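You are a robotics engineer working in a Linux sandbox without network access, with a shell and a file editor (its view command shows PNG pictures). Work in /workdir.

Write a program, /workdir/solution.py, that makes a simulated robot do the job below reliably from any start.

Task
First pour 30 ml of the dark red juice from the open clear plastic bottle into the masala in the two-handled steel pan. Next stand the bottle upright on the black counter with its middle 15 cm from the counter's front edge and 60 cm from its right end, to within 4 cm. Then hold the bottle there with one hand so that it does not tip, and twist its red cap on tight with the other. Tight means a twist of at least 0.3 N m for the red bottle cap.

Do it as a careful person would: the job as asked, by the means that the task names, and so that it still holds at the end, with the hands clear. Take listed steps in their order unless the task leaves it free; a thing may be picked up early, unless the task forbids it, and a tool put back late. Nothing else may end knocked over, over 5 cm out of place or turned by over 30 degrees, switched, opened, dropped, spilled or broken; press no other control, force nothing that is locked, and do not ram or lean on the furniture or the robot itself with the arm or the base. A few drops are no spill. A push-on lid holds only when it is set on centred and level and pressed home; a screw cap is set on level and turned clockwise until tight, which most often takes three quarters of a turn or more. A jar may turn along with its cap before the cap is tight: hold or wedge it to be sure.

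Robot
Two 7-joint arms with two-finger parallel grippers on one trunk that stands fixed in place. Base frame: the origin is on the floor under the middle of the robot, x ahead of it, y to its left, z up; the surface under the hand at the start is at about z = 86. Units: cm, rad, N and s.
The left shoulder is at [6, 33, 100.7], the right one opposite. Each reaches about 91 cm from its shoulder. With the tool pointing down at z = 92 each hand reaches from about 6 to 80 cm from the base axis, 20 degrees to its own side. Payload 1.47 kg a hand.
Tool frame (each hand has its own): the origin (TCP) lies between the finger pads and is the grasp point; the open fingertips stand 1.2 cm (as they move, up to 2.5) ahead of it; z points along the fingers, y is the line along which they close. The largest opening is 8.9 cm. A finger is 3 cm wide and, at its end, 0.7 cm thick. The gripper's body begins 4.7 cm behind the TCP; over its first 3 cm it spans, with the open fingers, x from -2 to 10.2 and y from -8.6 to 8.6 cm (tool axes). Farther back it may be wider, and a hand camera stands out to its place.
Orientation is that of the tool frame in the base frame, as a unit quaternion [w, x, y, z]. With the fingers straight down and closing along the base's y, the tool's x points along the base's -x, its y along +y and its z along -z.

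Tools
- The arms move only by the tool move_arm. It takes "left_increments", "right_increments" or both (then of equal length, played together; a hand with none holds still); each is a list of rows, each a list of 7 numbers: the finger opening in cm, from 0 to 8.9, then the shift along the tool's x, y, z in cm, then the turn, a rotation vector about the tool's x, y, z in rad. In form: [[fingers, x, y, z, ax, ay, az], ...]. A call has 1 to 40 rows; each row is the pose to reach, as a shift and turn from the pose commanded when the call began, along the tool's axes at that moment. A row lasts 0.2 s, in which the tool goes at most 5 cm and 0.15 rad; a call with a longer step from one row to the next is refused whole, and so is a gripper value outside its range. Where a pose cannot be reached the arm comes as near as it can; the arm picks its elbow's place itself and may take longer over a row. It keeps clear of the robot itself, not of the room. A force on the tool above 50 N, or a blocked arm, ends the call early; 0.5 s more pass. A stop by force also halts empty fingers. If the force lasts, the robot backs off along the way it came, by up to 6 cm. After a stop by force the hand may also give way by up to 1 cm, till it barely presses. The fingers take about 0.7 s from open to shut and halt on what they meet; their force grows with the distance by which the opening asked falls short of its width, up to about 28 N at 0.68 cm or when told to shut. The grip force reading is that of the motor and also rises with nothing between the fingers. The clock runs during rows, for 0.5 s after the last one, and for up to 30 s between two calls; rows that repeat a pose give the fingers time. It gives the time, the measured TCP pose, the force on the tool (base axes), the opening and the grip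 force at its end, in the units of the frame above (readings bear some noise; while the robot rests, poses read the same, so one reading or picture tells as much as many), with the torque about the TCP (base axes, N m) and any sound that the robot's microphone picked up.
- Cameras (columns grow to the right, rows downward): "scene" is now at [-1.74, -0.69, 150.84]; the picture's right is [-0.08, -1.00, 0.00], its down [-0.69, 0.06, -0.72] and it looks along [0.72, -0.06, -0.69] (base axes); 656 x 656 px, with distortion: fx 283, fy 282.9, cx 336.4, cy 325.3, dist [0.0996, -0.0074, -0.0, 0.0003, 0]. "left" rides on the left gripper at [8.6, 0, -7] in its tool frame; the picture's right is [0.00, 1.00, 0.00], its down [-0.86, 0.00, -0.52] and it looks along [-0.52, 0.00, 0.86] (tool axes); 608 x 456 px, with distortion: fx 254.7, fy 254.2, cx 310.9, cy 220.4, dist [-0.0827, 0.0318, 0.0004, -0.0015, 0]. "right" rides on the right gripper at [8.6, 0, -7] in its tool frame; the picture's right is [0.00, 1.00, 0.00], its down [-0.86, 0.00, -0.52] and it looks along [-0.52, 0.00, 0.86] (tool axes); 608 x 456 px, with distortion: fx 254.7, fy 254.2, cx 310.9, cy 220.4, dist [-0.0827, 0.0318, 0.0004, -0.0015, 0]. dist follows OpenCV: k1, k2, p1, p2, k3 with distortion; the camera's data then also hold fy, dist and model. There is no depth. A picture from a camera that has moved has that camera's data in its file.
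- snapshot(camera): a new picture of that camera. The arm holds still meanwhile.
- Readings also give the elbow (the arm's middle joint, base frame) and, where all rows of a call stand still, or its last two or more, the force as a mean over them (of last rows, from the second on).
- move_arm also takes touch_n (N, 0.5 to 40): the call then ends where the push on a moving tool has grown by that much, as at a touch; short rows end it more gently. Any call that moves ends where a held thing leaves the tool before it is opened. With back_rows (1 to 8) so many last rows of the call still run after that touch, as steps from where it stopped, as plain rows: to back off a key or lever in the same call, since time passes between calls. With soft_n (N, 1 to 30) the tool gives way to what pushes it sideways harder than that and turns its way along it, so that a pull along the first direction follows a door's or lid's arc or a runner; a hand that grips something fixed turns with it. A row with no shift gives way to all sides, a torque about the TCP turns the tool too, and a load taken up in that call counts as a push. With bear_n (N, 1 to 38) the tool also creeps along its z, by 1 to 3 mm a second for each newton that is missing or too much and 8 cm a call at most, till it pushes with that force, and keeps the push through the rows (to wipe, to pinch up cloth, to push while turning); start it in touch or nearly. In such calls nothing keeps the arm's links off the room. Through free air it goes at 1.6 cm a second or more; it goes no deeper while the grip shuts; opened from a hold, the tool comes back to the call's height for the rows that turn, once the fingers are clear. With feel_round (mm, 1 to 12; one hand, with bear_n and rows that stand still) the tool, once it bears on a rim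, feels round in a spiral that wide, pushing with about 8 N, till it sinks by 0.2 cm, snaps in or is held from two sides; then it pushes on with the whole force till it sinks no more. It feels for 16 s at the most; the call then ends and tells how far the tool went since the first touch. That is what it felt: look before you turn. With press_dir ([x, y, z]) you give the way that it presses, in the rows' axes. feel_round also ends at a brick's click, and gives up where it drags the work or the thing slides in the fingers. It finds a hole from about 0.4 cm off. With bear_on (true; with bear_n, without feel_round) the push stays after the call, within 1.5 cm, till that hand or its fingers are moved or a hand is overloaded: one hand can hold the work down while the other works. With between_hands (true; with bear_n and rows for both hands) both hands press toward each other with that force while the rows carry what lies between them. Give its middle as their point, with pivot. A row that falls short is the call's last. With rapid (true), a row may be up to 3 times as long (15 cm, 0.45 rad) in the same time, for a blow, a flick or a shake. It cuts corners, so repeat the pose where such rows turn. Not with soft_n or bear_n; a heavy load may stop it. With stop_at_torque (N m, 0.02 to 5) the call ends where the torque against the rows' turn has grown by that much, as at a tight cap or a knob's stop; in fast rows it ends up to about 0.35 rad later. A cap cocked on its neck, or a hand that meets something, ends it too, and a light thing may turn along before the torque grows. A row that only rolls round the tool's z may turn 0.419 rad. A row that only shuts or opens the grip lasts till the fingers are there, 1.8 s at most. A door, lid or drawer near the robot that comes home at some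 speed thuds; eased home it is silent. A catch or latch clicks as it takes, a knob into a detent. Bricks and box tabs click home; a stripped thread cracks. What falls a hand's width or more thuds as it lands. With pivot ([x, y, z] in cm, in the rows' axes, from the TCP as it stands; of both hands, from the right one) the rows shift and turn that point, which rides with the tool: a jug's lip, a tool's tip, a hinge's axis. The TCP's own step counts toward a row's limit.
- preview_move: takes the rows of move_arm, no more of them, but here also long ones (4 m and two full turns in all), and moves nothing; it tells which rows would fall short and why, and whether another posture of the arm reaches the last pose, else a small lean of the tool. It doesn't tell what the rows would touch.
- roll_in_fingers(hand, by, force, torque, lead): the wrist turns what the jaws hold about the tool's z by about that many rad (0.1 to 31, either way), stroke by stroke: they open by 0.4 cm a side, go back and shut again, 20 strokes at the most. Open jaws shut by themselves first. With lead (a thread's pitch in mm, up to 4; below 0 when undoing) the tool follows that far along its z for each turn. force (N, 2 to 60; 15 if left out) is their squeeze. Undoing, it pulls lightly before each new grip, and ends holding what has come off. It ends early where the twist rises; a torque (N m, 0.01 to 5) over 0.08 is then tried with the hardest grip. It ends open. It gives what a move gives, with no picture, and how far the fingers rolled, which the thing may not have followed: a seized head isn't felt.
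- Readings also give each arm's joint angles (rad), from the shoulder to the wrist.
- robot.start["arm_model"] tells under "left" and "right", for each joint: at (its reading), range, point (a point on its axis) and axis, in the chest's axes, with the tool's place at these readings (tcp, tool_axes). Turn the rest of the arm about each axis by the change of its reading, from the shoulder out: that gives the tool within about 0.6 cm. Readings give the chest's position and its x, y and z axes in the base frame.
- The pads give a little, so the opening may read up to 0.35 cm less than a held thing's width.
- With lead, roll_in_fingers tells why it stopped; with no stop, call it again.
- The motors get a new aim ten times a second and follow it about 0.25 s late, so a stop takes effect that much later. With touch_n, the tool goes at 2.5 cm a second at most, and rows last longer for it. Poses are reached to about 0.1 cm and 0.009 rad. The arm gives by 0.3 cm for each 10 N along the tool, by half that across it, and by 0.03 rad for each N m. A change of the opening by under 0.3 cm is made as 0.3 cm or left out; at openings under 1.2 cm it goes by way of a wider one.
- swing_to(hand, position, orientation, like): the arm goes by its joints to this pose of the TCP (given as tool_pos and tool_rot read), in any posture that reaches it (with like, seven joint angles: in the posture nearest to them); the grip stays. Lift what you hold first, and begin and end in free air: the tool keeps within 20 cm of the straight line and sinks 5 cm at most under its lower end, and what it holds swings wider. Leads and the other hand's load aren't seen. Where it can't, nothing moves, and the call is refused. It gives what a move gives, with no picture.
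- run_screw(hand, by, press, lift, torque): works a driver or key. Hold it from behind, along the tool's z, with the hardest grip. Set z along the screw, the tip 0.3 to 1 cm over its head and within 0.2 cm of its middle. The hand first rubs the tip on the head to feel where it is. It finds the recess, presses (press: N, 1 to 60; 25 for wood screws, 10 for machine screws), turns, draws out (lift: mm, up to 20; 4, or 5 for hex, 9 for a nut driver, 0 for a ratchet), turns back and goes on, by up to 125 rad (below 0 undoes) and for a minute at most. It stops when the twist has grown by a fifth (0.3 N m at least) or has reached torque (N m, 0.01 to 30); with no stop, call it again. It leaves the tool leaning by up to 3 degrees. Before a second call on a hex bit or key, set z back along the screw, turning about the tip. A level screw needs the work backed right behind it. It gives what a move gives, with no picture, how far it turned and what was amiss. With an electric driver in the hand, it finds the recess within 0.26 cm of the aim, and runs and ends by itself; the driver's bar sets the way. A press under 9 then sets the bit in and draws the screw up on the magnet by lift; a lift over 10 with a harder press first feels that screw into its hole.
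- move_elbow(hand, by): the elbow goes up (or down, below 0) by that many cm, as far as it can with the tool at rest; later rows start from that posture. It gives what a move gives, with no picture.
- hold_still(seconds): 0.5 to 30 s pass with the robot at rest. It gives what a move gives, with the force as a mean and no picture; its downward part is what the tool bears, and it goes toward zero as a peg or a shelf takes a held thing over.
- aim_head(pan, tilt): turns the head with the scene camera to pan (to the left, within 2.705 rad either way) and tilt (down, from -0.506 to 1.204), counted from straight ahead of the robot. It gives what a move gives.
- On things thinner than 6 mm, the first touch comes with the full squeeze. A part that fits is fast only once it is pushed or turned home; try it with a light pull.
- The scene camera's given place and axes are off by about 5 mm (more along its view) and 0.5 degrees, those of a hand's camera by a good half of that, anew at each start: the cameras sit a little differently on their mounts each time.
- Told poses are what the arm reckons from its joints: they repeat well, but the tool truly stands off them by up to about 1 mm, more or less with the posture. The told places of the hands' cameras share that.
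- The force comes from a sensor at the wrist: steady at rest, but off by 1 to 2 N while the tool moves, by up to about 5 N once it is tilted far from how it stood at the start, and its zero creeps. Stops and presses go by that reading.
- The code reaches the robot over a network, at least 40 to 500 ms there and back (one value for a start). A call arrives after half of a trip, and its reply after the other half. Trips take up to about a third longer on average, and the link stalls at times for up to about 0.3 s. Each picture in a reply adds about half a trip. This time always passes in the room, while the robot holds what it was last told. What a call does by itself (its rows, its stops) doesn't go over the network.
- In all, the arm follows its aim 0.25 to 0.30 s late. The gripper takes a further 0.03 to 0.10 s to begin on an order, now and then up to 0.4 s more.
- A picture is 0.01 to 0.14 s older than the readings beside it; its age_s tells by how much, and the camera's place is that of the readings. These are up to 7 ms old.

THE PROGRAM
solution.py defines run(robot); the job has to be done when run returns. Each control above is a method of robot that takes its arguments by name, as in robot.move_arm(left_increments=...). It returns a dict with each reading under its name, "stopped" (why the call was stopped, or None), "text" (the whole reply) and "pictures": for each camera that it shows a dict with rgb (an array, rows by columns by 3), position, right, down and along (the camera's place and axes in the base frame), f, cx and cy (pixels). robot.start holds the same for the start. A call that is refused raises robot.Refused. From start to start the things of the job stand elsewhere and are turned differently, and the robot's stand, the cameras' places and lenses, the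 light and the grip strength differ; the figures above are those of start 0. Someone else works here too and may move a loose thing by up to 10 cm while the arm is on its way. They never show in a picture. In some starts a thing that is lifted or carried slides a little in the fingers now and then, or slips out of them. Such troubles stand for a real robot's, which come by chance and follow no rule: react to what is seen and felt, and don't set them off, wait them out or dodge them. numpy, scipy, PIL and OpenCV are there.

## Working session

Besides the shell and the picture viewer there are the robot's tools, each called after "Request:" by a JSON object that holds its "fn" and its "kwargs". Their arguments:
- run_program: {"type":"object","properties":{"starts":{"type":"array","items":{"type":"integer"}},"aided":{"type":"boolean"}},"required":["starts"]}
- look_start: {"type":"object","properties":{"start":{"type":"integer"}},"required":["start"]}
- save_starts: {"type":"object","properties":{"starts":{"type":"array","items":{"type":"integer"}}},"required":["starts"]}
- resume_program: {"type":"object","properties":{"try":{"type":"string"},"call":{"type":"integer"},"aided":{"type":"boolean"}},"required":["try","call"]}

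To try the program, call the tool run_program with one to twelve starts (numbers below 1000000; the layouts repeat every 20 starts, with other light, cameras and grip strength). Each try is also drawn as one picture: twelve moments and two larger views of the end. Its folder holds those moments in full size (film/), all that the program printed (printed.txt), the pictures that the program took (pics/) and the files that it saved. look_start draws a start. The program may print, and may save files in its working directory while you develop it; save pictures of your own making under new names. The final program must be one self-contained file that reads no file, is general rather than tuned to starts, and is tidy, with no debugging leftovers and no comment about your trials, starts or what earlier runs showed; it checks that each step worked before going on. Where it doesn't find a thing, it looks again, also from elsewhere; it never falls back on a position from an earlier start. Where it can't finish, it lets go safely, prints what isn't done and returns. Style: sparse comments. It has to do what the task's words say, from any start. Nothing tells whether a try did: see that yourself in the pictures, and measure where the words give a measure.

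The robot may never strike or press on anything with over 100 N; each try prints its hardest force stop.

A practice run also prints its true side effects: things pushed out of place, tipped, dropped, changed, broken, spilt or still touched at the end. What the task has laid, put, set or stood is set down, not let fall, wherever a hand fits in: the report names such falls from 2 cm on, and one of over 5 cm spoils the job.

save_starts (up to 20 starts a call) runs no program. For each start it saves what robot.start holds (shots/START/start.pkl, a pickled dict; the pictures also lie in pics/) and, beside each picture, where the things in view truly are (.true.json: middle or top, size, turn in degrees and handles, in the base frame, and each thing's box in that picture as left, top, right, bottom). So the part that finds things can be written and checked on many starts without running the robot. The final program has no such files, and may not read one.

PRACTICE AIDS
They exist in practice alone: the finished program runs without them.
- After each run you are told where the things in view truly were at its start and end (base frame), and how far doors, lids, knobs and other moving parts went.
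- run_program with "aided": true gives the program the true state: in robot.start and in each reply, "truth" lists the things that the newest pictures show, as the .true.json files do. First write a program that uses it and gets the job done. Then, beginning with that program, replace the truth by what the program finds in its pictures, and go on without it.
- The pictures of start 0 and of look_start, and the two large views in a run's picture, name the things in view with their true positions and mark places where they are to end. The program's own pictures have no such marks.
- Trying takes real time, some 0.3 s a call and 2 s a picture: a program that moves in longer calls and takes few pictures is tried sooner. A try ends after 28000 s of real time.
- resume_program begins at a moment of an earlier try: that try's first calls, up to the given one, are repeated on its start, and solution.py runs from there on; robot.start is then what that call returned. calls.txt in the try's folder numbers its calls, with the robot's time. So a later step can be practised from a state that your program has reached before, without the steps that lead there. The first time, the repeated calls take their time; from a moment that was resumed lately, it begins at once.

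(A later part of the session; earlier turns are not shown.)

```bash
cd /workdir/dev; wc -l main.py; cat main.py
```

```text
775 main.py
"""Pours 30 ml of juice into the pan, stands the bottle on its place and screws the cap on.

The left hand handles the bottle, the right hand the cap. Lengths are in cm.
"""
import cv2
import numpy as np
from scipy.ndimage import gaussian_filter1d, map_coordinates
from scipy.optimize import minimize
from scipy.signal import find_peaks
from scipy.spatial.transform import Rotation

UP = np.array([0.0, 0.0, 1.0])
COUNTER, CLEAR = 86.0, 114.0
FROM_FRONT, FROM_END = 15.0, 60.0
AMOUNT, TWIST = 30.0, 0.42

BOTTLE_R, BOTTLE_H, BORE_AREA, LABEL_EDGE = 3.6, 16.3, 38.5, 6.7
CAP_R, CAP_H = 2.0, 1.8
PAN_R, PAN_H = 10.2, 7.0

OPEN, CARRY_GRIP, CAP_OPEN = 8.9, 5.8, 6.5
GRIP_HEIGHT, GRIP_PITCH, CAP_REACH = 8.7, 25, 1.8
STAND_HEADING, POUR_HEADING = -70, -45

# The level that stays in the bottle after it has been held at a tilt (degrees) for POUR_TIME.
LEVELS_LEFT = (0.4, 0.5, 0.6, 0.7, 0.8, 0.9, 1.0, 1.1, 1.3, 2.0, 4.0)
TILTS = (107.5, 105.3, 103.9, 102.7, 101.7, 100.8, 99.9, 99.0, 97.4, 92.5, 82.0)
POUR_TIME = 8

# Place, heading and pitch of the right hand for a view of the counter.
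LOOKOUTS = (((42, -32, 120), 0, 108), ((48, -12, 126), 20, 92), ((38, -42, 128), -20, 105))


class Unfinished(Exception):
    pass


class Setback(Unfinished):
    """A trouble after which the step can be tried again."""


# Geometry

def way(angle):
    angle = np.asarray(angle, float)
    return np.stack([np.cos(angle), np.sin(angle), 0 * angle], -1)


def toward(degrees):
    return way(np.radians(degrees))


def circle(count):
    return way(np.linspace(0, 2 * np.pi, count, endpoint=False))


def disc(radius, height):
    return np.vstack([radius * circle(12), radius / 2 * circle(6)]) + height * UP


def grid(xs, ys, z):
    x, y = np.meshgrid(xs, ys, indexing='ij')
    return np.stack([x.ravel(), y.ravel(), np.full(x.size, z)], -1)


def around(centre, reach, step):
    steps = np.arange(-reach, reach + 1e-6, step)
    return grid(centre[0] + steps, centre[1] + steps, centre[2])


def at_height(place, z):
    return np.array([place[0], place[1], z])


def apart(a, b):
    return float(np.hypot(a[0] - b[0], a[1] - b[1]))


def tool(heading, pitch):
    """Fingers along heading, pitched down (degrees), with the camera under or behind them."""
    pitch = np.radians(pitch)
    z = np.cos(pitch) * toward(heading) - np.sin(pitch) * UP
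    x = -np.sin(pitch) * toward(heading) - np.cos(pitch) * UP
    return np.column_stack([x, np.cross(z, x), z])


def grip_pose(foot, heading, back=0.5, lift=0.0):
    return at_height(foot, COUNTER + GRIP_HEIGHT + lift) - back * toward(heading), tool(heading, GRIP_PITCH)


def pour_pose(pan, tilt):
    """The bottle's lip stays over the pan's middle and comes down as the bottle tilts."""
    ahead, mouthward = toward(POUR_HEADING), toward(POUR_HEADING + 90)
    turn = Rotation.from_rotvec(-np.radians(tilt) * ahead).as_matrix()
    lip = (BOTTLE_H - GRIP_HEIGHT) * UP + 1.5 * mouthward + 0.8 * ahead
    height = PAN_H + 10.5 + 14 * max(0, 1 - tilt / 80)
    return pan + height * UP - mouthward - turn @ lip, turn @ tool(POUR_HEADING, GRIP_PITCH)


def tilt_for(level):
    return float(np.interp(level, LEVELS_LEFT, TILTS))


# Seeing

class View:
    """A picture whose colours (as logarithms) are looked up at points of the room."""

    def __init__(self, picture):
        self.picture = picture
        self.eye = np.array(picture['position'], float)
        self.axes = np.array([picture[k] for k in ('right', 'down', 'along')], float)
        rgb = cv2.GaussianBlur(picture['rgb'].astype(np.float32), (0, 0), 0.9)
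        self.r, self.g, self.b = np.moveaxis(np.log(rgb + 8), -1, 0)
        self.light = (self.r + self.g + self.b) / 3
        self.redness = rgb[..., 0] - rgb[..., 1]

    def at(self, image, points):
        p = self.picture
        d = (points - self.eye) @ self.axes.T
        depth = np.maximum(d[..., 2], 0.1)
        x, y = d[..., 0] / depth, d[..., 1] / depth
        k1, k2, p1, p2, k3 = p['dist']
        r2 = np.minimum(x * x + y * y, 4.0)
        gain = 1 + r2 * (k1 + r2 * (k2 + r2 * k3))
        u = x * gain + 2 * p1 * x * y + p2 * (r2 + 2 * x * x)
        v = y * gain + p1 * (r2 + 2 * y * y) + 2 * p2 * x * y
        return map_coordinates(image, [p['fy'] * v + p['cy'], p['f'] * u + p['cx']], order=1, cval=np.nan)

    def mean(self, image, points):
        """Mean over the last axis of points; nan where many are out of the picture."""
        values = self.at(image, points)
        seen = np.isfinite(values).sum(-1)
        return np.where(seen > 0.6 * values.shape[-1], np.nansum(values, -1) / np.maximum(seen, 1), np.nan)

    def rise(self, image, points, across, limit=0.6):
        """Mean rise of the image from points - across to points + across."""
        rises = self.at(image, points + across) - self.at(image, points - across)
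        return np.nan_to_num(np.clip(rises, -limit, limit)).mean(-1)

    def bearing(self, places):
        d = places - self.eye
        return np.arctan2(d[..., 1:2], d[..., 0:1])


def best(score, places):
    values = np.concatenate([score(part) for part in np.array_split(places, len(places) // 2000 + 1)])
    values = np.nan_to_num(values, nan=-9)
    return places[np.argmax(values)].copy(), values.max()


def polish(score, place, steps):
    """Climbs to the nearest peak of score, along the given steps only."""
    simplex = np.vstack([np.zeros(len(steps)), np.eye(len(steps))])
    fit = minimize(lambda k: -score((place + k @ steps)[None])[0], simplex[0], method='Nelder-Mead',
                   options=dict(initial_simplex=simplex, xatol=0.02, fatol=1e-4))
    return place + fit.x @ steps, -fit.fun


def find_counter(view):
    """The dark top's front right corner, as x, y and turn."""
    def edges(corners, gap):
        corner = (corners * [1, 1, 0] + COUNTER * UP)[:, None]
        back, left = way(corners[:, 2:]), way(corners[:, 2:] + np.pi / 2)
        front = corner + np.linspace(2, 55, 40)[:, None] * left
        end = corner + np.linspace(2, 20, 20)[:, None] * back
        return -view.rise(view.light, front, gap * back), -view.rise(view.light, end, gap * left)

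    corners = np.vstack([grid(np.arange(15, 45.0), np.arange(-80, -45.0), turn) for turn in np.linspace(-0.15, 0.15, 11)])
    corner, _ = best(lambda c: sum(edges(c, 1.0)), corners)
    corner, _ = polish(lambda c: sum(edges(c, 0.3)), corner, np.diag([0.4, 0.4, 0.01]))
    return corner if np.min(edges(corner[None], 0.6)) > 0.25 else None


def find_pan(view, places):
    """A pool of orange masala inside a thin bright rim."""
    orange = np.minimum(view.r - view.b, 2 * (view.r - view.g))
    out = circle(48)

    def pool(p):
        middle = p[:, None] + 1.5 * way(view.bearing(p))
        return view.mean(orange, middle + disc(3.0, 2.3)) - view.mean(orange, p[:, None] + 16 * circle(12))

    def rim(p):
        ring = p[:, None] + PAN_R * out + PAN_H * UP
        return view.rise(view.light, ring - out / 2, out / 2, 0.4) - view.rise(view.light, ring + out / 2, out / 2, 0.4)

    place, _ = best(pool, places)
    place, sharpness = best(rim, around(place, 6, 0.4))
    return place if sharpness > 0.2 and pool(place[None])[0] > 0.55 else None


def find_cap(view, places):
    """A small bright red disc with nothing red round it."""
    red = view.r - (view.g + view.b) / 2

    def score(p):
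        inside = view.at(red, p[:, None] + disc(1.3, CAP_H))
        outside = view.at(red, p[:, None] + 3.8 * circle(16) + CAP_H / 2 * UP)
        return np.percentile(inside, 25, axis=1) - np.percentile(outside, 80, axis=1)

    place, value = best(score, places)
    return place if value > 0.75 else None


def fit_cap(view, middle, free=3):
    """The middle of an upright cap from its outline; with free=2 its height is taken as known."""
    strength = view.mean(view.redness, middle + disc(1.0, CAP_H / 2))
    if not strength > 25:
        return None
    red = view.redness / strength

    def outline(p, gap):
        far = way(view.bearing(p) + np.linspace(-1.4, 1.4, 30))
        near = way(view.bearing(p) + np.pi + np.linspace(-1.2, 1.2, 30))
        return -(view.rise(red, p[:, None] + (CAP_R - 0.08) * far + CAP_H / 2 * UP, gap * far, 2)
                 + view.rise(red, p[:, None] + CAP_R * near - CAP_H / 2 * UP, gap * near, 2)) / 2

    for gap in (0.5, 0.12):
        middle, value = polish(lambda p: outline(p, gap), middle, gap * np.eye(3)[:free])
    return middle if value > 0.22 else None


def find_bottle(view, places):
    """A dull blue label over a clear waist over red juice."""
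    blue, pink = view.b - view.r, view.r - view.g

    def band(p, heights, radius=BOTTLE_R):
        facing = way(view.bearing(p) + np.pi + np.linspace(-1.1, 1.1, 7))
        return np.concatenate([p[:, None] + radius * facing + z * UP for z in heights], 1)

    def beside(p, heights):
        side = way(view.bearing(p) + np.pi / 2)
        return np.concatenate([p[:, None] + k * side + z * UP for z in heights for k in (-5.6, -4.8, 4.8, 5.6)], 1)

    def score(p):
        label = band(p, (7.2, 8.7, 10.2))
        label_blue, juice_pink = view.mean(blue, label), view.mean(pink, band(p, (0.5, 0.9, 1.3), 3.3))
        over_waist = label_blue - view.mean(blue, band(p, (4.5, 5.8)))
        floor = np.concatenate([beside(p, (0.5, 1.2)), band(p, (0,), 4.5)], 1)
        signs = np.clip([np.minimum(over_waist, 1.5 - 2 * over_waist),
                         label_blue - view.mean(blue, beside(p, (7.5, 10))),
                         juice_pink - view.mean(pink, floor),
                         juice_pink - view.mean(pink, label)], 1e-3, 0.5)
        return (signs.prod(0) ** 0.25 + signs.min(0)) / 2

    place, _ = best(score, places[np.hypot(*(places - view.eye)[:, :2].T) > 2 * BOTTLE_R])
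    place, value = best(score, around(place, 1.2, 0.2))
    return place if value > 0.17 else None


def fit_bottle(view, foot, reach, with_height=False):
    """The standing bottle's foot from the label's lower edge, seen from close by and from below."""
    paleness = view.r + view.g - view.b

    def edges(p, gap):
        bearing, edge = view.bearing(p), p[:, None] + LABEL_EDGE * UP
        far = edge + BOTTLE_R * way(bearing + np.linspace(-1.55, 1.55, 70))
        near = edge + BOTTLE_R * way(bearing + np.pi + np.linspace(-0.95, 0.95, 70))
        value = view.rise(paleness, far, -1.3 * gap * UP) + view.rise(paleness, near, -0.8 * gap * UP)
        if with_height:
            base = p[:, None] + 0.15 * UP + 3.4 * way(bearing + np.pi + np.linspace(-0.9, 0.9, 70))
            value = value + view.rise(view.r, base, 0.8 * gap * UP)
        return value

    heights = np.arange(-1.05, 1.06, 0.15) if with_height else [0.0]
    foot, _ = best(lambda p: edges(p, 0.25), np.vstack([around(foot + z * UP, reach, 0.3) for z in heights]))
    for gap in (0.2, 0.08):
        foot, value = polish(lambda p: edges(p, gap), foot, np.diag([0.3, 0.3, 0.1])[:2 + with_height])
    return foot if value > 0.3 + 0.3 * with_height else None


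def juice_level(view, foot):
    """The height of the far edge of the juice's surface: the edge that best parts red from not red."""
    heights = np.arange(0.0, 3.2, 0.01)
    far = foot + 3.5 * way(view.bearing(foot) + np.linspace(-0.9, 0.9, 90))
    cast = np.nanmedian(view.at(view.r - view.g, far + np.linspace(3.5, 6, 20)[:, None, None] * UP))
    red = np.nan_to_num(view.at(np.exp(view.r - cast) - np.exp(view.g), far + heights[:, None, None] * UP))
    strips = red.reshape(len(heights), 9, 10).mean(2)
    profile = np.median(strips, 1)
    fall = -gaussian_filter1d(np.median(gaussian_filter1d(strips, 5, axis=0, order=1), 1), 2)
    edges, _ = find_peaks(fall, height=max(0.4 * fall.max(), 0.04))
    return heights[max(edges, key=lambda i: np.sum(profile[:i] - profile.mean()))] if len(edges) else None


def shoulder_offset(view, foot):
    """The picture's sideways direction, and how far the bottle's shoulder lies along it from foot."""
    middle = foot + 12 * UP
    sight = (middle - view.eye) / np.linalg.norm(middle - view.eye)
    side = np.cross(UP, sight) / np.linalg.norm(sight[:2])
    rows = middle + np.linspace(-1.5, 2.5, 21)[:, None, None] * np.cross(sight, side)
    light = np.nan_to_num(view.at(view.light, rows + 0.02 * np.arange(-320, 321)[:, None] * side))
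    rise = gaussian_filter1d(light, 4, order=1)
    shifts, halves = np.arange(-100, 101)[:, None], np.arange(100, 215)
    paired = np.minimum(rise[:, 320 + shifts - halves], -rise[:, 320 + shifts + halves]).max(2)
    score = gaussian_filter1d(np.tanh(paired / 0.04).mean(0), 2)
    return side, (0.02 * shifts[np.argmax(score), 0] if score.max() > 0.25 else None)


# Moving

class Rig:
    def __init__(self, robot):
        self.robot, self.readings = robot, robot.start

    def call(self, name, **arguments):
        try:
            reply = getattr(self.robot, name)(**arguments)
        except self.robot.Refused as refusal:
            raise Unfinished(f'{name} was refused: {refusal}')
        if 'left_tool_pos' in reply:
            self.readings = reply
        return reply

    def wait(self, seconds):
        return self.call('hold_still', seconds=seconds)

    def look(self, camera):
        return View(self.call('snapshot', camera=camera)['pictures'][camera])


class Arm:
    def __init__(self, rig, side):
        self.rig, self.side = rig, side
        self.opening, self.least_width = OPEN, None

    @property
    def place(self):
        return np.array(self.rig.readings[self.side + '_tool_pos'], float)

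    @property
    def axes(self):
        w, x, y, z = self.rig.readings[self.side + '_tool_rot']
        return Rotation.from_quat([x, y, z, w]).as_matrix()

    @property
    def width(self):
        return self.rig.readings[self.side + '_gripper_width']

    @property
    def holding(self):
        return self.least_width is not None

    def look(self):
        return self.rig.look(self.side)

    def play(self, poses, **options):
        place, axes = self.place, self.axes
        rows = [[self.opening, *axes.T @ (p - place), *Rotation.from_matrix(axes.T @ r).as_rotvec()] for p, r in poses]
        reply = self.rig.call('move_arm', **{self.side + '_increments': np.round(rows, 5).tolist()}, **options)
        self.check_hold()
        return reply

    def check_hold(self):
        if self.holding and self.width < self.least_width:
            self.least_width = None
            raise Setback(f'the {self.side} hand lost its hold')

    def move(self, *poses, step=4.5, turn=0.13, touch=None):
        """Goes through the poses in straight lines. With touch (N), tells whether it met something."""
        path, (place, axes) = [], (self.place, self.axes)
        for p, r in poses:
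            spin = Rotation.from_matrix(axes.T @ r).as_rotvec()
            count = int(max(np.linalg.norm(p - place) / step, np.linalg.norm(spin) / turn)) + 1
            path += [(place + k * (p - place), axes @ Rotation.from_rotvec(k * spin).as_matrix())
< truncated lines 368-438 >
...ew: find_cap(view, self.on_counter(45, 0.7)))

    def on_counter(self, depth, step):
        places = grid(np.arange(1, depth, step), np.arange(1, 115, step), 0)
        return self.corner + places[:, :1] * self.inward + places[:, 1:2] * self.leftward

    def right_to(self, place, heading, pitch):
        arm = self.right
        arm.move((at_height(arm.place, max(arm.place[2], CLEAR)), arm.axes), (np.array(place, float), tool(heading, pitch)))

    def swing_left_aside(self):
        x, y, z, w = Rotation.from_matrix(tool(-90, GRIP_PITCH)).as_quat().tolist()
        self.rig.call('swing_to', hand='left', position=[38, 36, CLEAR], orientation=[w, x, y, z],
                      like=[0, -0.29, 0.07, 2.69, 1.0, 1.4, 0.8])

    def survey(self):
        self.right_to(*LOOKOUTS[0])
        self.swing_left_aside()
        self.rig.call('aim_head', pan=0.0, tilt=0.8)
        x, y, turn = self.search("counter's corner", find_counter, ['right'])
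        self.corner, self.inward, self.leftward = np.array([x, y, COUNTER]), way(turn), way(turn + np.pi / 2)
        self.goal = self.corner + FROM_FRONT * self.inward + FROM_END * self.leftward
        self.gauge_spot = self.goal + 13 * self.leftward
        self.pan = self.search_pan()
        self.bottle = self.search_bottle()

    # The bottle

    def bottle_in_jaws(self, view):
        """The foot of the bottle, if it stands between the open fingers."""
        expected = at_height(self.left.place + 1.1 * toward(self.heading), self.counter_as_seen or COUNTER)
        foot = fit_bottle(view, expected, 2.1, with_height=self.counter_as_seen is None)
        if foot is not None and abs((foot - expected) @ toward(self.heading + 90)) < 1.5:
            return foot
        return None

    def leave_bottle(self):
        arm = self.left
        if self.at_bottle:
            arm.move((arm.place - 9 * toward(self.heading), arm.axes), step=2.5)
            self.at_bottle = False
        arm.go_to_height(max(arm.place[2], CLEAR))

    def approach_bottle(self):
        """Closes in by stages, and begins anew if the bottle isn't where it was last seen."""
        arm = self.left
        for _ in range(6):
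            self.leave_bottle()
            self.heading = np.interp(self.bottle[0], [36, 52], [-90, -55])
            arm.move(grip_pose(self.bottle, self.heading, 26, CLEAR - COUNTER - GRIP_HEIGHT))
            for back, lift in ((25, 14), (16, 2.3), (8, 0)):
                arm.move(grip_pose(self.bottle, self.heading, back, lift))
                view = arm.look()
                seen = find_bottle(view, around(self.bottle, 13, 1.0))
                if seen is None:
                    self.leave_bottle()
                    self.swing_left_aside()
                    self.bottle = self.search_bottle()
                    break
                shift, self.bottle = apart(seen, self.bottle), seen
                if shift > 3.5:
                    break
            else:
                foot, side = fit_bottle(view, self.bottle, 1.5, with_height=True), toward(self.heading + 90)
                if foot is not None and apart(foot, self.bottle) < 3:
                    self.bottle = self.bottle + side * ((foot - self.bottle) @ side)
                self.at_bottle = True
                arm.move(*[grip_pose(self.bottle, self.heading, back) for back in (6, 1.3)], step=2.0)
                foot = self.bottle_in_jaws(arm.look())
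                if foot is not None:
                    return foot
        raise Unfinished('the bottle cannot be reached')

    def let_bottle_go(self):
        if self.left.opening != OPEN:
            self.left.release(OPEN)
            self.bottle_lifted = False
            self.rig.wait(1)

    def grasp_bottle(self, opening):
        self.let_bottle_go()
        foot = self.bottle_in_jaws(self.left.look()) if self.at_bottle else None
        self.bottle = at_height(self.approach_bottle() if foot is None else foot, COUNTER)
        self.left.move(grip_pose(self.bottle, self.heading), step=1.0)
        self.left.grip(opening, max(opening + 0.12, 4.5))

    def lift_bottle(self, lift):
        if not (self.bottle_lifted and self.left.holding):
            self.grasp_bottle(CARRY_GRIP)
            self.bottle_lifted = True
            self.left.move(grip_pose(self.bottle, self.heading, lift=1.5), step=0.8)
            self.left.move(grip_pose(self.bottle, self.heading, lift=lift))

    def stand_bottle(self, foot, lift=8):
        """Carries the bottle over foot, lowers it till it stands, and opens the fingers round it."""
        self.lift_bottle(lift)
        arm, self.heading, self.bottle = self.left, STAND_HEADING, foot
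        lift = min(arm.place[2] - COUNTER - GRIP_HEIGHT, 14)
        arm.move(grip_pose(foot, self.heading, 1.0, lift), grip_pose(foot, self.heading, 1.0, min(lift, 4)))
        lowest = grip_pose(foot, self.heading, 1.0, -1.6)
        if not arm.move(lowest, step=0.4, touch=2.5):
            raise Unfinished('the bottle did not meet the counter')
        if arm.place[2] > COUNTER + GRIP_HEIGHT + 0.4:
            arm.move(lowest, step=0.3, touch=4)
        self.let_bottle_go()
        arm.move(grip_pose(foot, self.heading, 1.0), step=1.0)

    # Pouring

    def gauge(self):
        """Stands the bottle on the gauging spot and reads the level till two readings agree."""
        self.stand_bottle(self.gauge_spot)
        levels = []
        for _ in range(6):
            self.rig.wait(1.5)
            view = self.left.look()
            foot = self.bottle_in_jaws(view)
            if foot is not None and self.counter_as_seen is None:
                self.counter_as_seen = foot[2]
                foot = self.bottle_in_jaws(view)
            if foot is None:
                raise Setback('the bottle does not stand between the fingers')
            level = juice_level(view, foot)
            if level is not None:
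                levels.append(level)
            if len(levels) > 1 and abs(levels[-1] - levels[-2]) < 0.025:
                return np.mean(levels[-2:])
        if not levels:
            raise Unfinished('the level of the juice cannot be read')
        return np.median(levels)

    def tilt(self):
        upright = tool(POUR_HEADING, GRIP_PITCH).T @ UP
        return float(np.degrees(np.arccos(min((self.left.axes @ upright)[2], 1))))

    def bring_over_pan(self):
        self.lift_bottle(13)
        for _ in range(4):
            self.left.move(pour_pose(self.pan, 0))
            last, self.pan = self.pan, self.search_pan()
            if apart(last, self.pan) < 2:
                return
        raise Unfinished('the pan does not stay in place')

    def pour_at(self, tilt):
        """Holds the bottle over the pan at this tilt, and tells the tilt that it truly had."""
        arm = self.left
        self.retry(self.bring_over_pan)
        try:
            arm.move(*[pour_pose(self.pan, angle) for angle in np.linspace(0, tilt - 10, 6)[1:]])
            arm.move(pour_pose(self.pan, tilt - 1.2), turn=0.04)
            for _ in range(4):
                arm.move(pour_pose(self.pan, tilt))
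                if abs(self.tilt() - tilt) < 0.15:
                    break
            self.rig.wait(POUR_TIME)
            return self.tilt()
        finally:
            arm.move(*[pour_pose(self.pan, angle) for angle in np.linspace(self.tilt(), 0, 6)[1:]])

    def pour(self):
        """Pours a little short, reads the level, and tops up."""
        full = self.retry(self.gauge)
        wanted = full - AMOUNT / BORE_AREA
        tilt = tilt_for(wanted + 2 / BORE_AREA)
        for attempt in range(7):
            reached = self.pour_at(tilt)
            level = self.retry(self.gauge)
            poured = (full - level) * BORE_AREA
            print(f'{poured:.1f} ml poured (tilt {reached:.2f} for {tilt:.2f}, level {full:.2f} to {level:.2f})')
            if poured > AMOUNT - 1.5:
                return
            # A second pour at the same tilt brings a little more by itself.
            again = 0.3 if attempt == 0 else 0.0
            tilt = reached + min(tilt_for(wanted) - tilt_for(level), 5) - again
        raise Unfinished(f'only {poured:.0f} ml came out')

    # The cap

    def approach_cap(self):
        arm, axes = self.right, tool(-20, 90)
        arm.release(CAP_OPEN)
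        for _ in range(6):
            cap = self.search_cap()
            self.right_to(at_height(cap, CLEAR), -20, 90)
            for height in (16, 7):
                arm.move((cap + height * UP, axes))
                view = arm.look()
                seen = find_cap(view, around(cap, 12, 0.5))
                seen = None if seen is None else fit_cap(view, seen + CAP_H / 2 * UP, free=2)
                if seen is None or apart(seen, cap) > 3.5:
                    break
                cap = at_height(seen, COUNTER)
            else:
                arm.move((cap + 6 * UP, axes))
                if not arm.move((cap + (CAP_H / 2 + CAP_REACH) * UP, axes), step=0.5, touch=5):
                    return cap
            self.right_to(*LOOKOUTS[0])
        raise Unfinished('the cap cannot be reached')

    def take_cap(self):
        """Grips the cap twice, crosswise: then its place is known, and so is the camera's error."""
        arm = self.right
        self.cap_place = self.approach_cap()
        arm.grip(3.4, 3.6)
        first, across = arm.place + CAP_REACH * arm.axes[:, 2], arm.axes[:, 1]
        arm.release(5.6)
        arm.move((at_height(first, COUNTER + CAP_H / 2 + CAP_REACH), tool(-110, 90)))
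        arm.grip(0, 3.4)
        middle = arm.place + CAP_REACH * arm.axes[:, 2]
        middle = at_height(middle + across * ((first - middle) @ across), COUNTER + CAP_H / 2)
        seen = fit_cap(arm.look(), middle)
        if seen is None or np.linalg.norm(seen - middle) > 2:
            arm.release(CAP_OPEN)
            raise Setback('the cap is not well between the fingers')
        self.camera_error = arm.axes.T @ (seen - middle)
        arm.go_to_height(arm.place[2] + 1.5, step=0.8)
        arm.go_to_height(CLEAR - 4)
        arm.move((at_height(self.goal - 20 * self.leftward, CLEAR - 2), tool(-25, 90)))

    def put_cap_down(self):
        arm, away = self.right, self.cap_place - self.goal
        spot = self.goal + away * max(1, 16 / np.linalg.norm(away))
        self.right_to(at_height(spot, CLEAR), -20, 90)
        arm.go_to_height(COUNTER + 6)
        arm.go_to_height(COUNTER + 2, step=0.4, touch=3)
        arm.release(CAP_OPEN)
        self.right_to(*LOOKOUTS[0])

    def true_view(self):
        view = self.right.look()
        view.eye -= self.right.axes @ self.camera_error
        return view

    def see_cap(self):
        """The middle of the cap that is between the fingers."""
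        arm = self.right
        return fit_cap(self.true_view(), arm.place + CAP_REACH * arm.axes[:, 2])

    def find_neck(self):
        """Sights the held bottle from two sides, crosswise, with the cap over it."""
        foot = at_height(self.left.place + 1.0 * toward(self.heading), COUNTER)
        for heading in (self.heading + 90, self.heading):
            for _ in range(3):
                self.right.move((foot + (BOTTLE_H + 6.7) * UP, tool(heading, 90)))
                side, offset = shoulder_offset(self.true_view(), foot)
                if offset is not None:
                    foot = foot + offset * side
                    if abs(offset) < 0.3:
                        break
        return foot + BOTTLE_H * UP

    def seat_cap(self, neck):
        """Lowers the cap over the neck, feeling round if it meets the rim. Gives its middle once it sits."""
        arm, axes, on_rim = self.right, tool(self.heading, 90), neck + CAP_H / 2 * UP
        for _ in range(3):
            cap = self.see_cap()
            if cap is None:
                break
            over = on_rim - axes @ arm.axes.T @ (cap - arm.place)
            arm.move((over + 1.0 * UP, axes))
            arm.move((over + 0.6 * UP, axes))
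            arm.move((over - 1.6 * UP, axes), step=0.2, touch=4)
            if arm.place[2] > over[2] - 0.7:
                arm.play([(arm.place, arm.axes)] * 2, bear_n=8, feel_round=6)
            cap = self.see_cap()
            if cap is not None and cap[2] < on_rim[2] - 0.7 and apart(cap, neck) < 1:
                return cap
            arm.go_to_height(over[2] + 3, step=0.8)
        return None

    def twist_cap(self, cap):
        """Takes the seated cap squarely and turns it till it is tight. Tells whether it ran down the thread."""
        arm, turned = self.right, 0.0
        arm.release(5.2)
        arm.move((cap + CAP_REACH * UP, tool(self.heading, 90)), step=0.5)
        for _ in range(3):
            reply = self.rig.call('roll_in_fingers', hand='right', by=10, force=30, torque=TWIST, lead=3)
            turned += reply['fingers rolled']
            tight = 'rose to the torque' in (reply['stopped'] or '')
            if tight:
                break
        seen = self.see_cap()
        print(f'turned {turned:.2f}', tight, cap, seen)
        return tight and turned > np.pi

    def stand_and_close(self):
        """The cap is taken first, while the bottle is out of the right hand's way."""
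        self.to_do = ['stand the bottle on its place', 'screw the cap on']
        if not self.right.holding:
            if apart(self.bottle, self.gauge_spot) > 4:
                self.right_to(*LOOKOUTS[0])
                self.stand_bottle(self.gauge_spot, 4)
            self.take_cap()
        self.stand_bottle(self.goal, 4)
        self.grasp_bottle(0)
        if apart(self.bottle, self.goal) > 2:
            raise Setback('the bottle does not stand on its place')
        self.to_do.pop(0)
        self.right.check_hold()
        cap = self.seat_cap(self.find_neck())
        if cap is None:
            self.put_cap_down()
            raise Setback('the cap did not go over the neck')
        tight = self.twist_cap(cap)
        self.right.release(CAP_OPEN)
        self.right_to(at_height(cap, CLEAR + 2), -100, 90)
        if not tight:
            raise Unfinished('the cap did not come tight')

    # The end

    def clear_right(self):
        if self.right.holding:
            self.put_cap_down()
        self.right.release(CAP_OPEN)
        self.right_to(*LOOKOUTS[0])

    def clear_left(self):
        if self.bottle_lifted and self.left.holding:
            self.stand_bottle(self.gauge_spot)
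        self.let_bottle_go()
        self.leave_bottle()

    def hands_clear(self):
        """Puts down what is still held and draws both hands back."""
        for step in (self.clear_right, self.clear_left):
            try:
                step()
            except Unfinished as trouble:
                print(f'While drawing back: {trouble}.')


def run(robot):
    job = Job(robot)
    try:
        job.run()
    except Unfinished as trouble:
        print(f'Stopped, as {trouble}. Not done: {", ".join(job.to_do)}.')
    job.hands_clear()
```

```bash
cd /workdir/dev; cat foot.py; cat logs.py; cat show.py; ls /workdir /workdir/runs
```

```text
_run = run
def run(robot):
    import pickle, traceback, inspect
    LOG = []
    class Spy:
        Refused = robot.Refused; start = robot.start
        def __getattr__(self, name):
            def call(**kw):
                out = getattr(robot, name)(**kw)
                where = '/'.join([f.function for f in inspect.stack(0)[1:9] if f.function not in ('call', 'play', 'look', 'run', 'retry', '<lambda>', '<module>', '<listcomp>')][:3][::-1])
                e = {k: v for k, v in out.items() if k not in ('pictures', 'text', 'arm_model')}
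                e.update(name=name, tag=where, kw={k: v for k, v in kw.items() if 'increments' not in k})
                if name == 'snapshot': e.update(cam=kw['camera'], pic=out['pictures'][kw['camera']])
                if name == 'roll_in_fingers' or 'feel_round' in kw or out.get('stopped'): e['text'] = out['text']
                LOG.append(e)
                return out
            return call
    try:
        _run(Spy())
    finally:
        pickle.dump(LOG, open('log.pkl', 'wb'))
import pickle, glob, numpy as np
from PIL import Image
def L(run): return pickle.load(open(f'/workdir/runs/{run}/log.pkl','rb'))
def pics(log,tag,cam=None): return [e for e in log if e['tag']==tag and 'pic' in e and (cam is None or e['cam']==cam)]
def tr(e,name):
    for t in e['truth']:
        if t['name']==name: return t
def gam(a,g=0.6): return (255*(a/255.)**g).astype(np.uint8)
def sheet(ims,cols,path='/tmp/a.png'):
    h=max(i.shape[0] for i in ims); w=max(i.shape[1] for i in ims)
    W=np.zeros((h*((len(ims)+cols-1)//cols),w*cols,3),np.uint8)
    for k,i in enumerate(ims): W[(k//cols)*h:(k//cols)*h+i.shape[0],(k%cols)*w:(k%cols)*w+i.shape[1]]=i
    Image.fromarray(W).save(path)
R6=[f'006_start{i}' for i in (1,4,6,9,13,16)]
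import cv2
COL=[(255,80,80),(80,255,80),(90,140,255),(255,255,80),(255,80,255),(80,255,255),(255,255,255),(255,160,60)]
def plot(curves,w=480,h=170,step=0.5,pts=False):
    im=np.zeros((h,w,3),np.uint8)
    X=np.concatenate([c[0] for c in curves]); Y=np.concatenate([c[1] for c in curves])
    x0,x1,y0,y1=np.nanmin(X),np.nanmax(X),np.nanmin(Y),np.nanmax(Y)
    for t in np.arange(np.ceil(x0/step)*step,x1,step):
        u=int((t-x0)/(x1-x0)*(w-1)); cv2.line(im,(u,0),(u,h),(50,50,50)); cv2.putText(im,f'{t:g}',(u,h-3),0,0.35,(200,200,200))
    cv2.putText(im,f'{y0:.1f}..{y1:.1f}',(2,10),0,0.35,(200,200,200))
    for k,(x,y) in enumerate(curves):
        P=np.stack([(np.array(x)-x0)/(x1-x0)*(w-1),(h-12)-(np.nan_to_num(np.array(y),nan=y0)-y0)/(y1-y0)*(h-16)],-1)
        if pts:
            for q in P: cv2.circle(im,tuple(q.astype(int)),3,COL[k%8],-1)
        else: cv2.polylines(im,[(P*16).astype(np.int32)],False,COL[k%8],1,cv2.LINE_AA,4)
    return im
R7=[f'007_start{i}' for i in (2,5,7,10,18)]
import sys
from logs import *; from main import *
np.set_printoptions(suppress=True,precision=2,linewidth=200)
def axes(q): return Rotation.from_quat([*q[1:],q[0]]).as_matrix()
def tilt(e): return np.degrees(np.arccos((axes(e['left_tool_rot'])@tool(POUR_HEADING,GRIP_PITCH).T@UP)[2]))
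if __name__=='__main__':
  log=L(sys.argv[1]); pat=sys.argv[2] if len(sys.argv)>2 else ''
  import re
  for i,e in enumerate(log):
    if not re.search(pat,e['tag']): continue
    if 'time' in e and 'left_tool_pos' in e:
        print(i,e['time'],e['tag'][-40:],e['name'][:4],'L',e['left_tool_pos'],round(tilt(e),2),e['left_gripper_width'],e['left_gripper_force'],'R',e['right_tool_pos'],e['right_gripper_width'],(e.get('stopped') or '')[:50])
    else:
        b=tr(e,'clear bottle') if 'truth' in e else None; c=tr(e,'red bottle cap') if 'truth' in e else None
        print(i,'   ',e['tag'][-40:],e.get('cam'),b and (b['centre'],b['tilt']),c and (c['centre'],c['tilt']))
/workdir:
dev
pics
runs
shots
solution.py
start0
survey.py

/workdir/runs:
002_start0
003_start0
004_start0
005_start0
006_start1
006_start13
006_start16
006_start4
006_start6
006_start9
007_start10
007_start18
007_start2
007_start5
007_start7
008_start11
008_start3
008_start8
009_start3
010_start3
```

```bash
cd /workdir/dev; sed -n 355,445p main.py; cat main.py foot.py > ../solution.py; python -c "import main"
```

```text
        if self.holding and self.width < self.least_width:
            self.least_width = None
            raise Setback(f'the {self.side} hand lost its hold')

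    def move(self, *poses, step=4.5, turn=0.13, touch=None):
        """Goes through the poses in straight lines. With touch (N), tells whether it met something."""
        path, (place, axes) = [], (self.place, self.axes)
        for p, r in poses:
            spin = Rotation.from_matrix(axes.T @ r).as_rotvec()
            count = int(max(np.linalg.norm(p - place) / step, np.linalg.norm(spin) / turn)) + 1
            path += [(place + k * (p - place), axes @ Rotation.from_rotvec(k * spin).as_matrix())
                     for k in np.arange(1, count + 1) / count]
            place, axes = p, r
        for first in range(0, len(path), 40):
            stopped = self.play(path[first:first + 40], **({'touch_n': touch} if touch else {}))['stopped']
            if stopped and touch:
                return True
            if stopped:
                raise Unfinished(f'the {self.side} arm was stopped: {stopped}')
        if np.linalg.norm(self.place - place) > 1.5 or Rotation.from_matrix(self.axes.T @ axes).magnitude() > 0.08:
            raise Unfinished(f'the {self.side} hand cannot reach {np.round(place)}')
        return False

    def go_to_height(self, z, **options):
        return self.move((at_height(self.place, z), self.axes), **options)

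    def release(self, opening):
        self.opening, self.least_width = opening, None
        self.play([(self.place, self.axes)] * 2)

    def grip(self, opening, least_width):
        self.release(opening)
        self.least_width = least_width
        self.check_hold()


# The job

class Job:
    def __init__(self, robot):
        self.rig = Rig(robot)
        self.left, self.right = Arm(self.rig, 'left'), Arm(self.rig, 'right')
        self.to_do = ['pour the juice', 'stand the bottle on its place', 'screw the cap on']
        self.heading = -90
        self.at_bottle = self.bottle_lifted = False
        self.counter_as_seen = None

    def run(self):
        self.survey()
        self.pour()
        self.to_do.pop(0)
        self.retry(self.stand_and_close)
        self.to_do.clear()

    def retry(self, step):
        for _ in range(4):
            try:
                return step()
            except Setback as setback:
                print(f'Once more, as {setback}.')
        return step()

    # Finding things

    def search(self, name, find, cameras=('scene', 'right')):
        for lookout in (None, *LOOKOUTS):
            if lookout:
                self.right_to(*lookout)
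            for camera in cameras:
                place = find(self.rig.look(camera))
                if place is not None:
                    return place
        raise Unfinished(f'the {name} cannot be found')

    def search_pan(self):
        return self.search('pan', lambda view: find_pan(view, self.on_counter(62, 1.5)))

    def search_bottle(self):
        return self.search('bottle', lambda view: find_bottle(view, self.on_counter(42, 1.0)), ['scene', 'left', 'right'])

    def search_cap(self):
        return self.search('cap', lambda view: find_cap(view, self.on_counter(45, 0.7)))

    def on_counter(self, depth, step):
        places = grid(np.arange(1, depth, step), np.arange(1, 115, step), 0)
        return self.corner + places[:, :1] * self.inward + places[:, 1:2] * self.leftward

    def right_to(self, place, heading, pitch):
        arm = self.right
        arm.move((at_height(arm.place, max(arm.place[2], CLEAR)), arm.axes), (np.array(place, float), tool(heading, pitch)))
```

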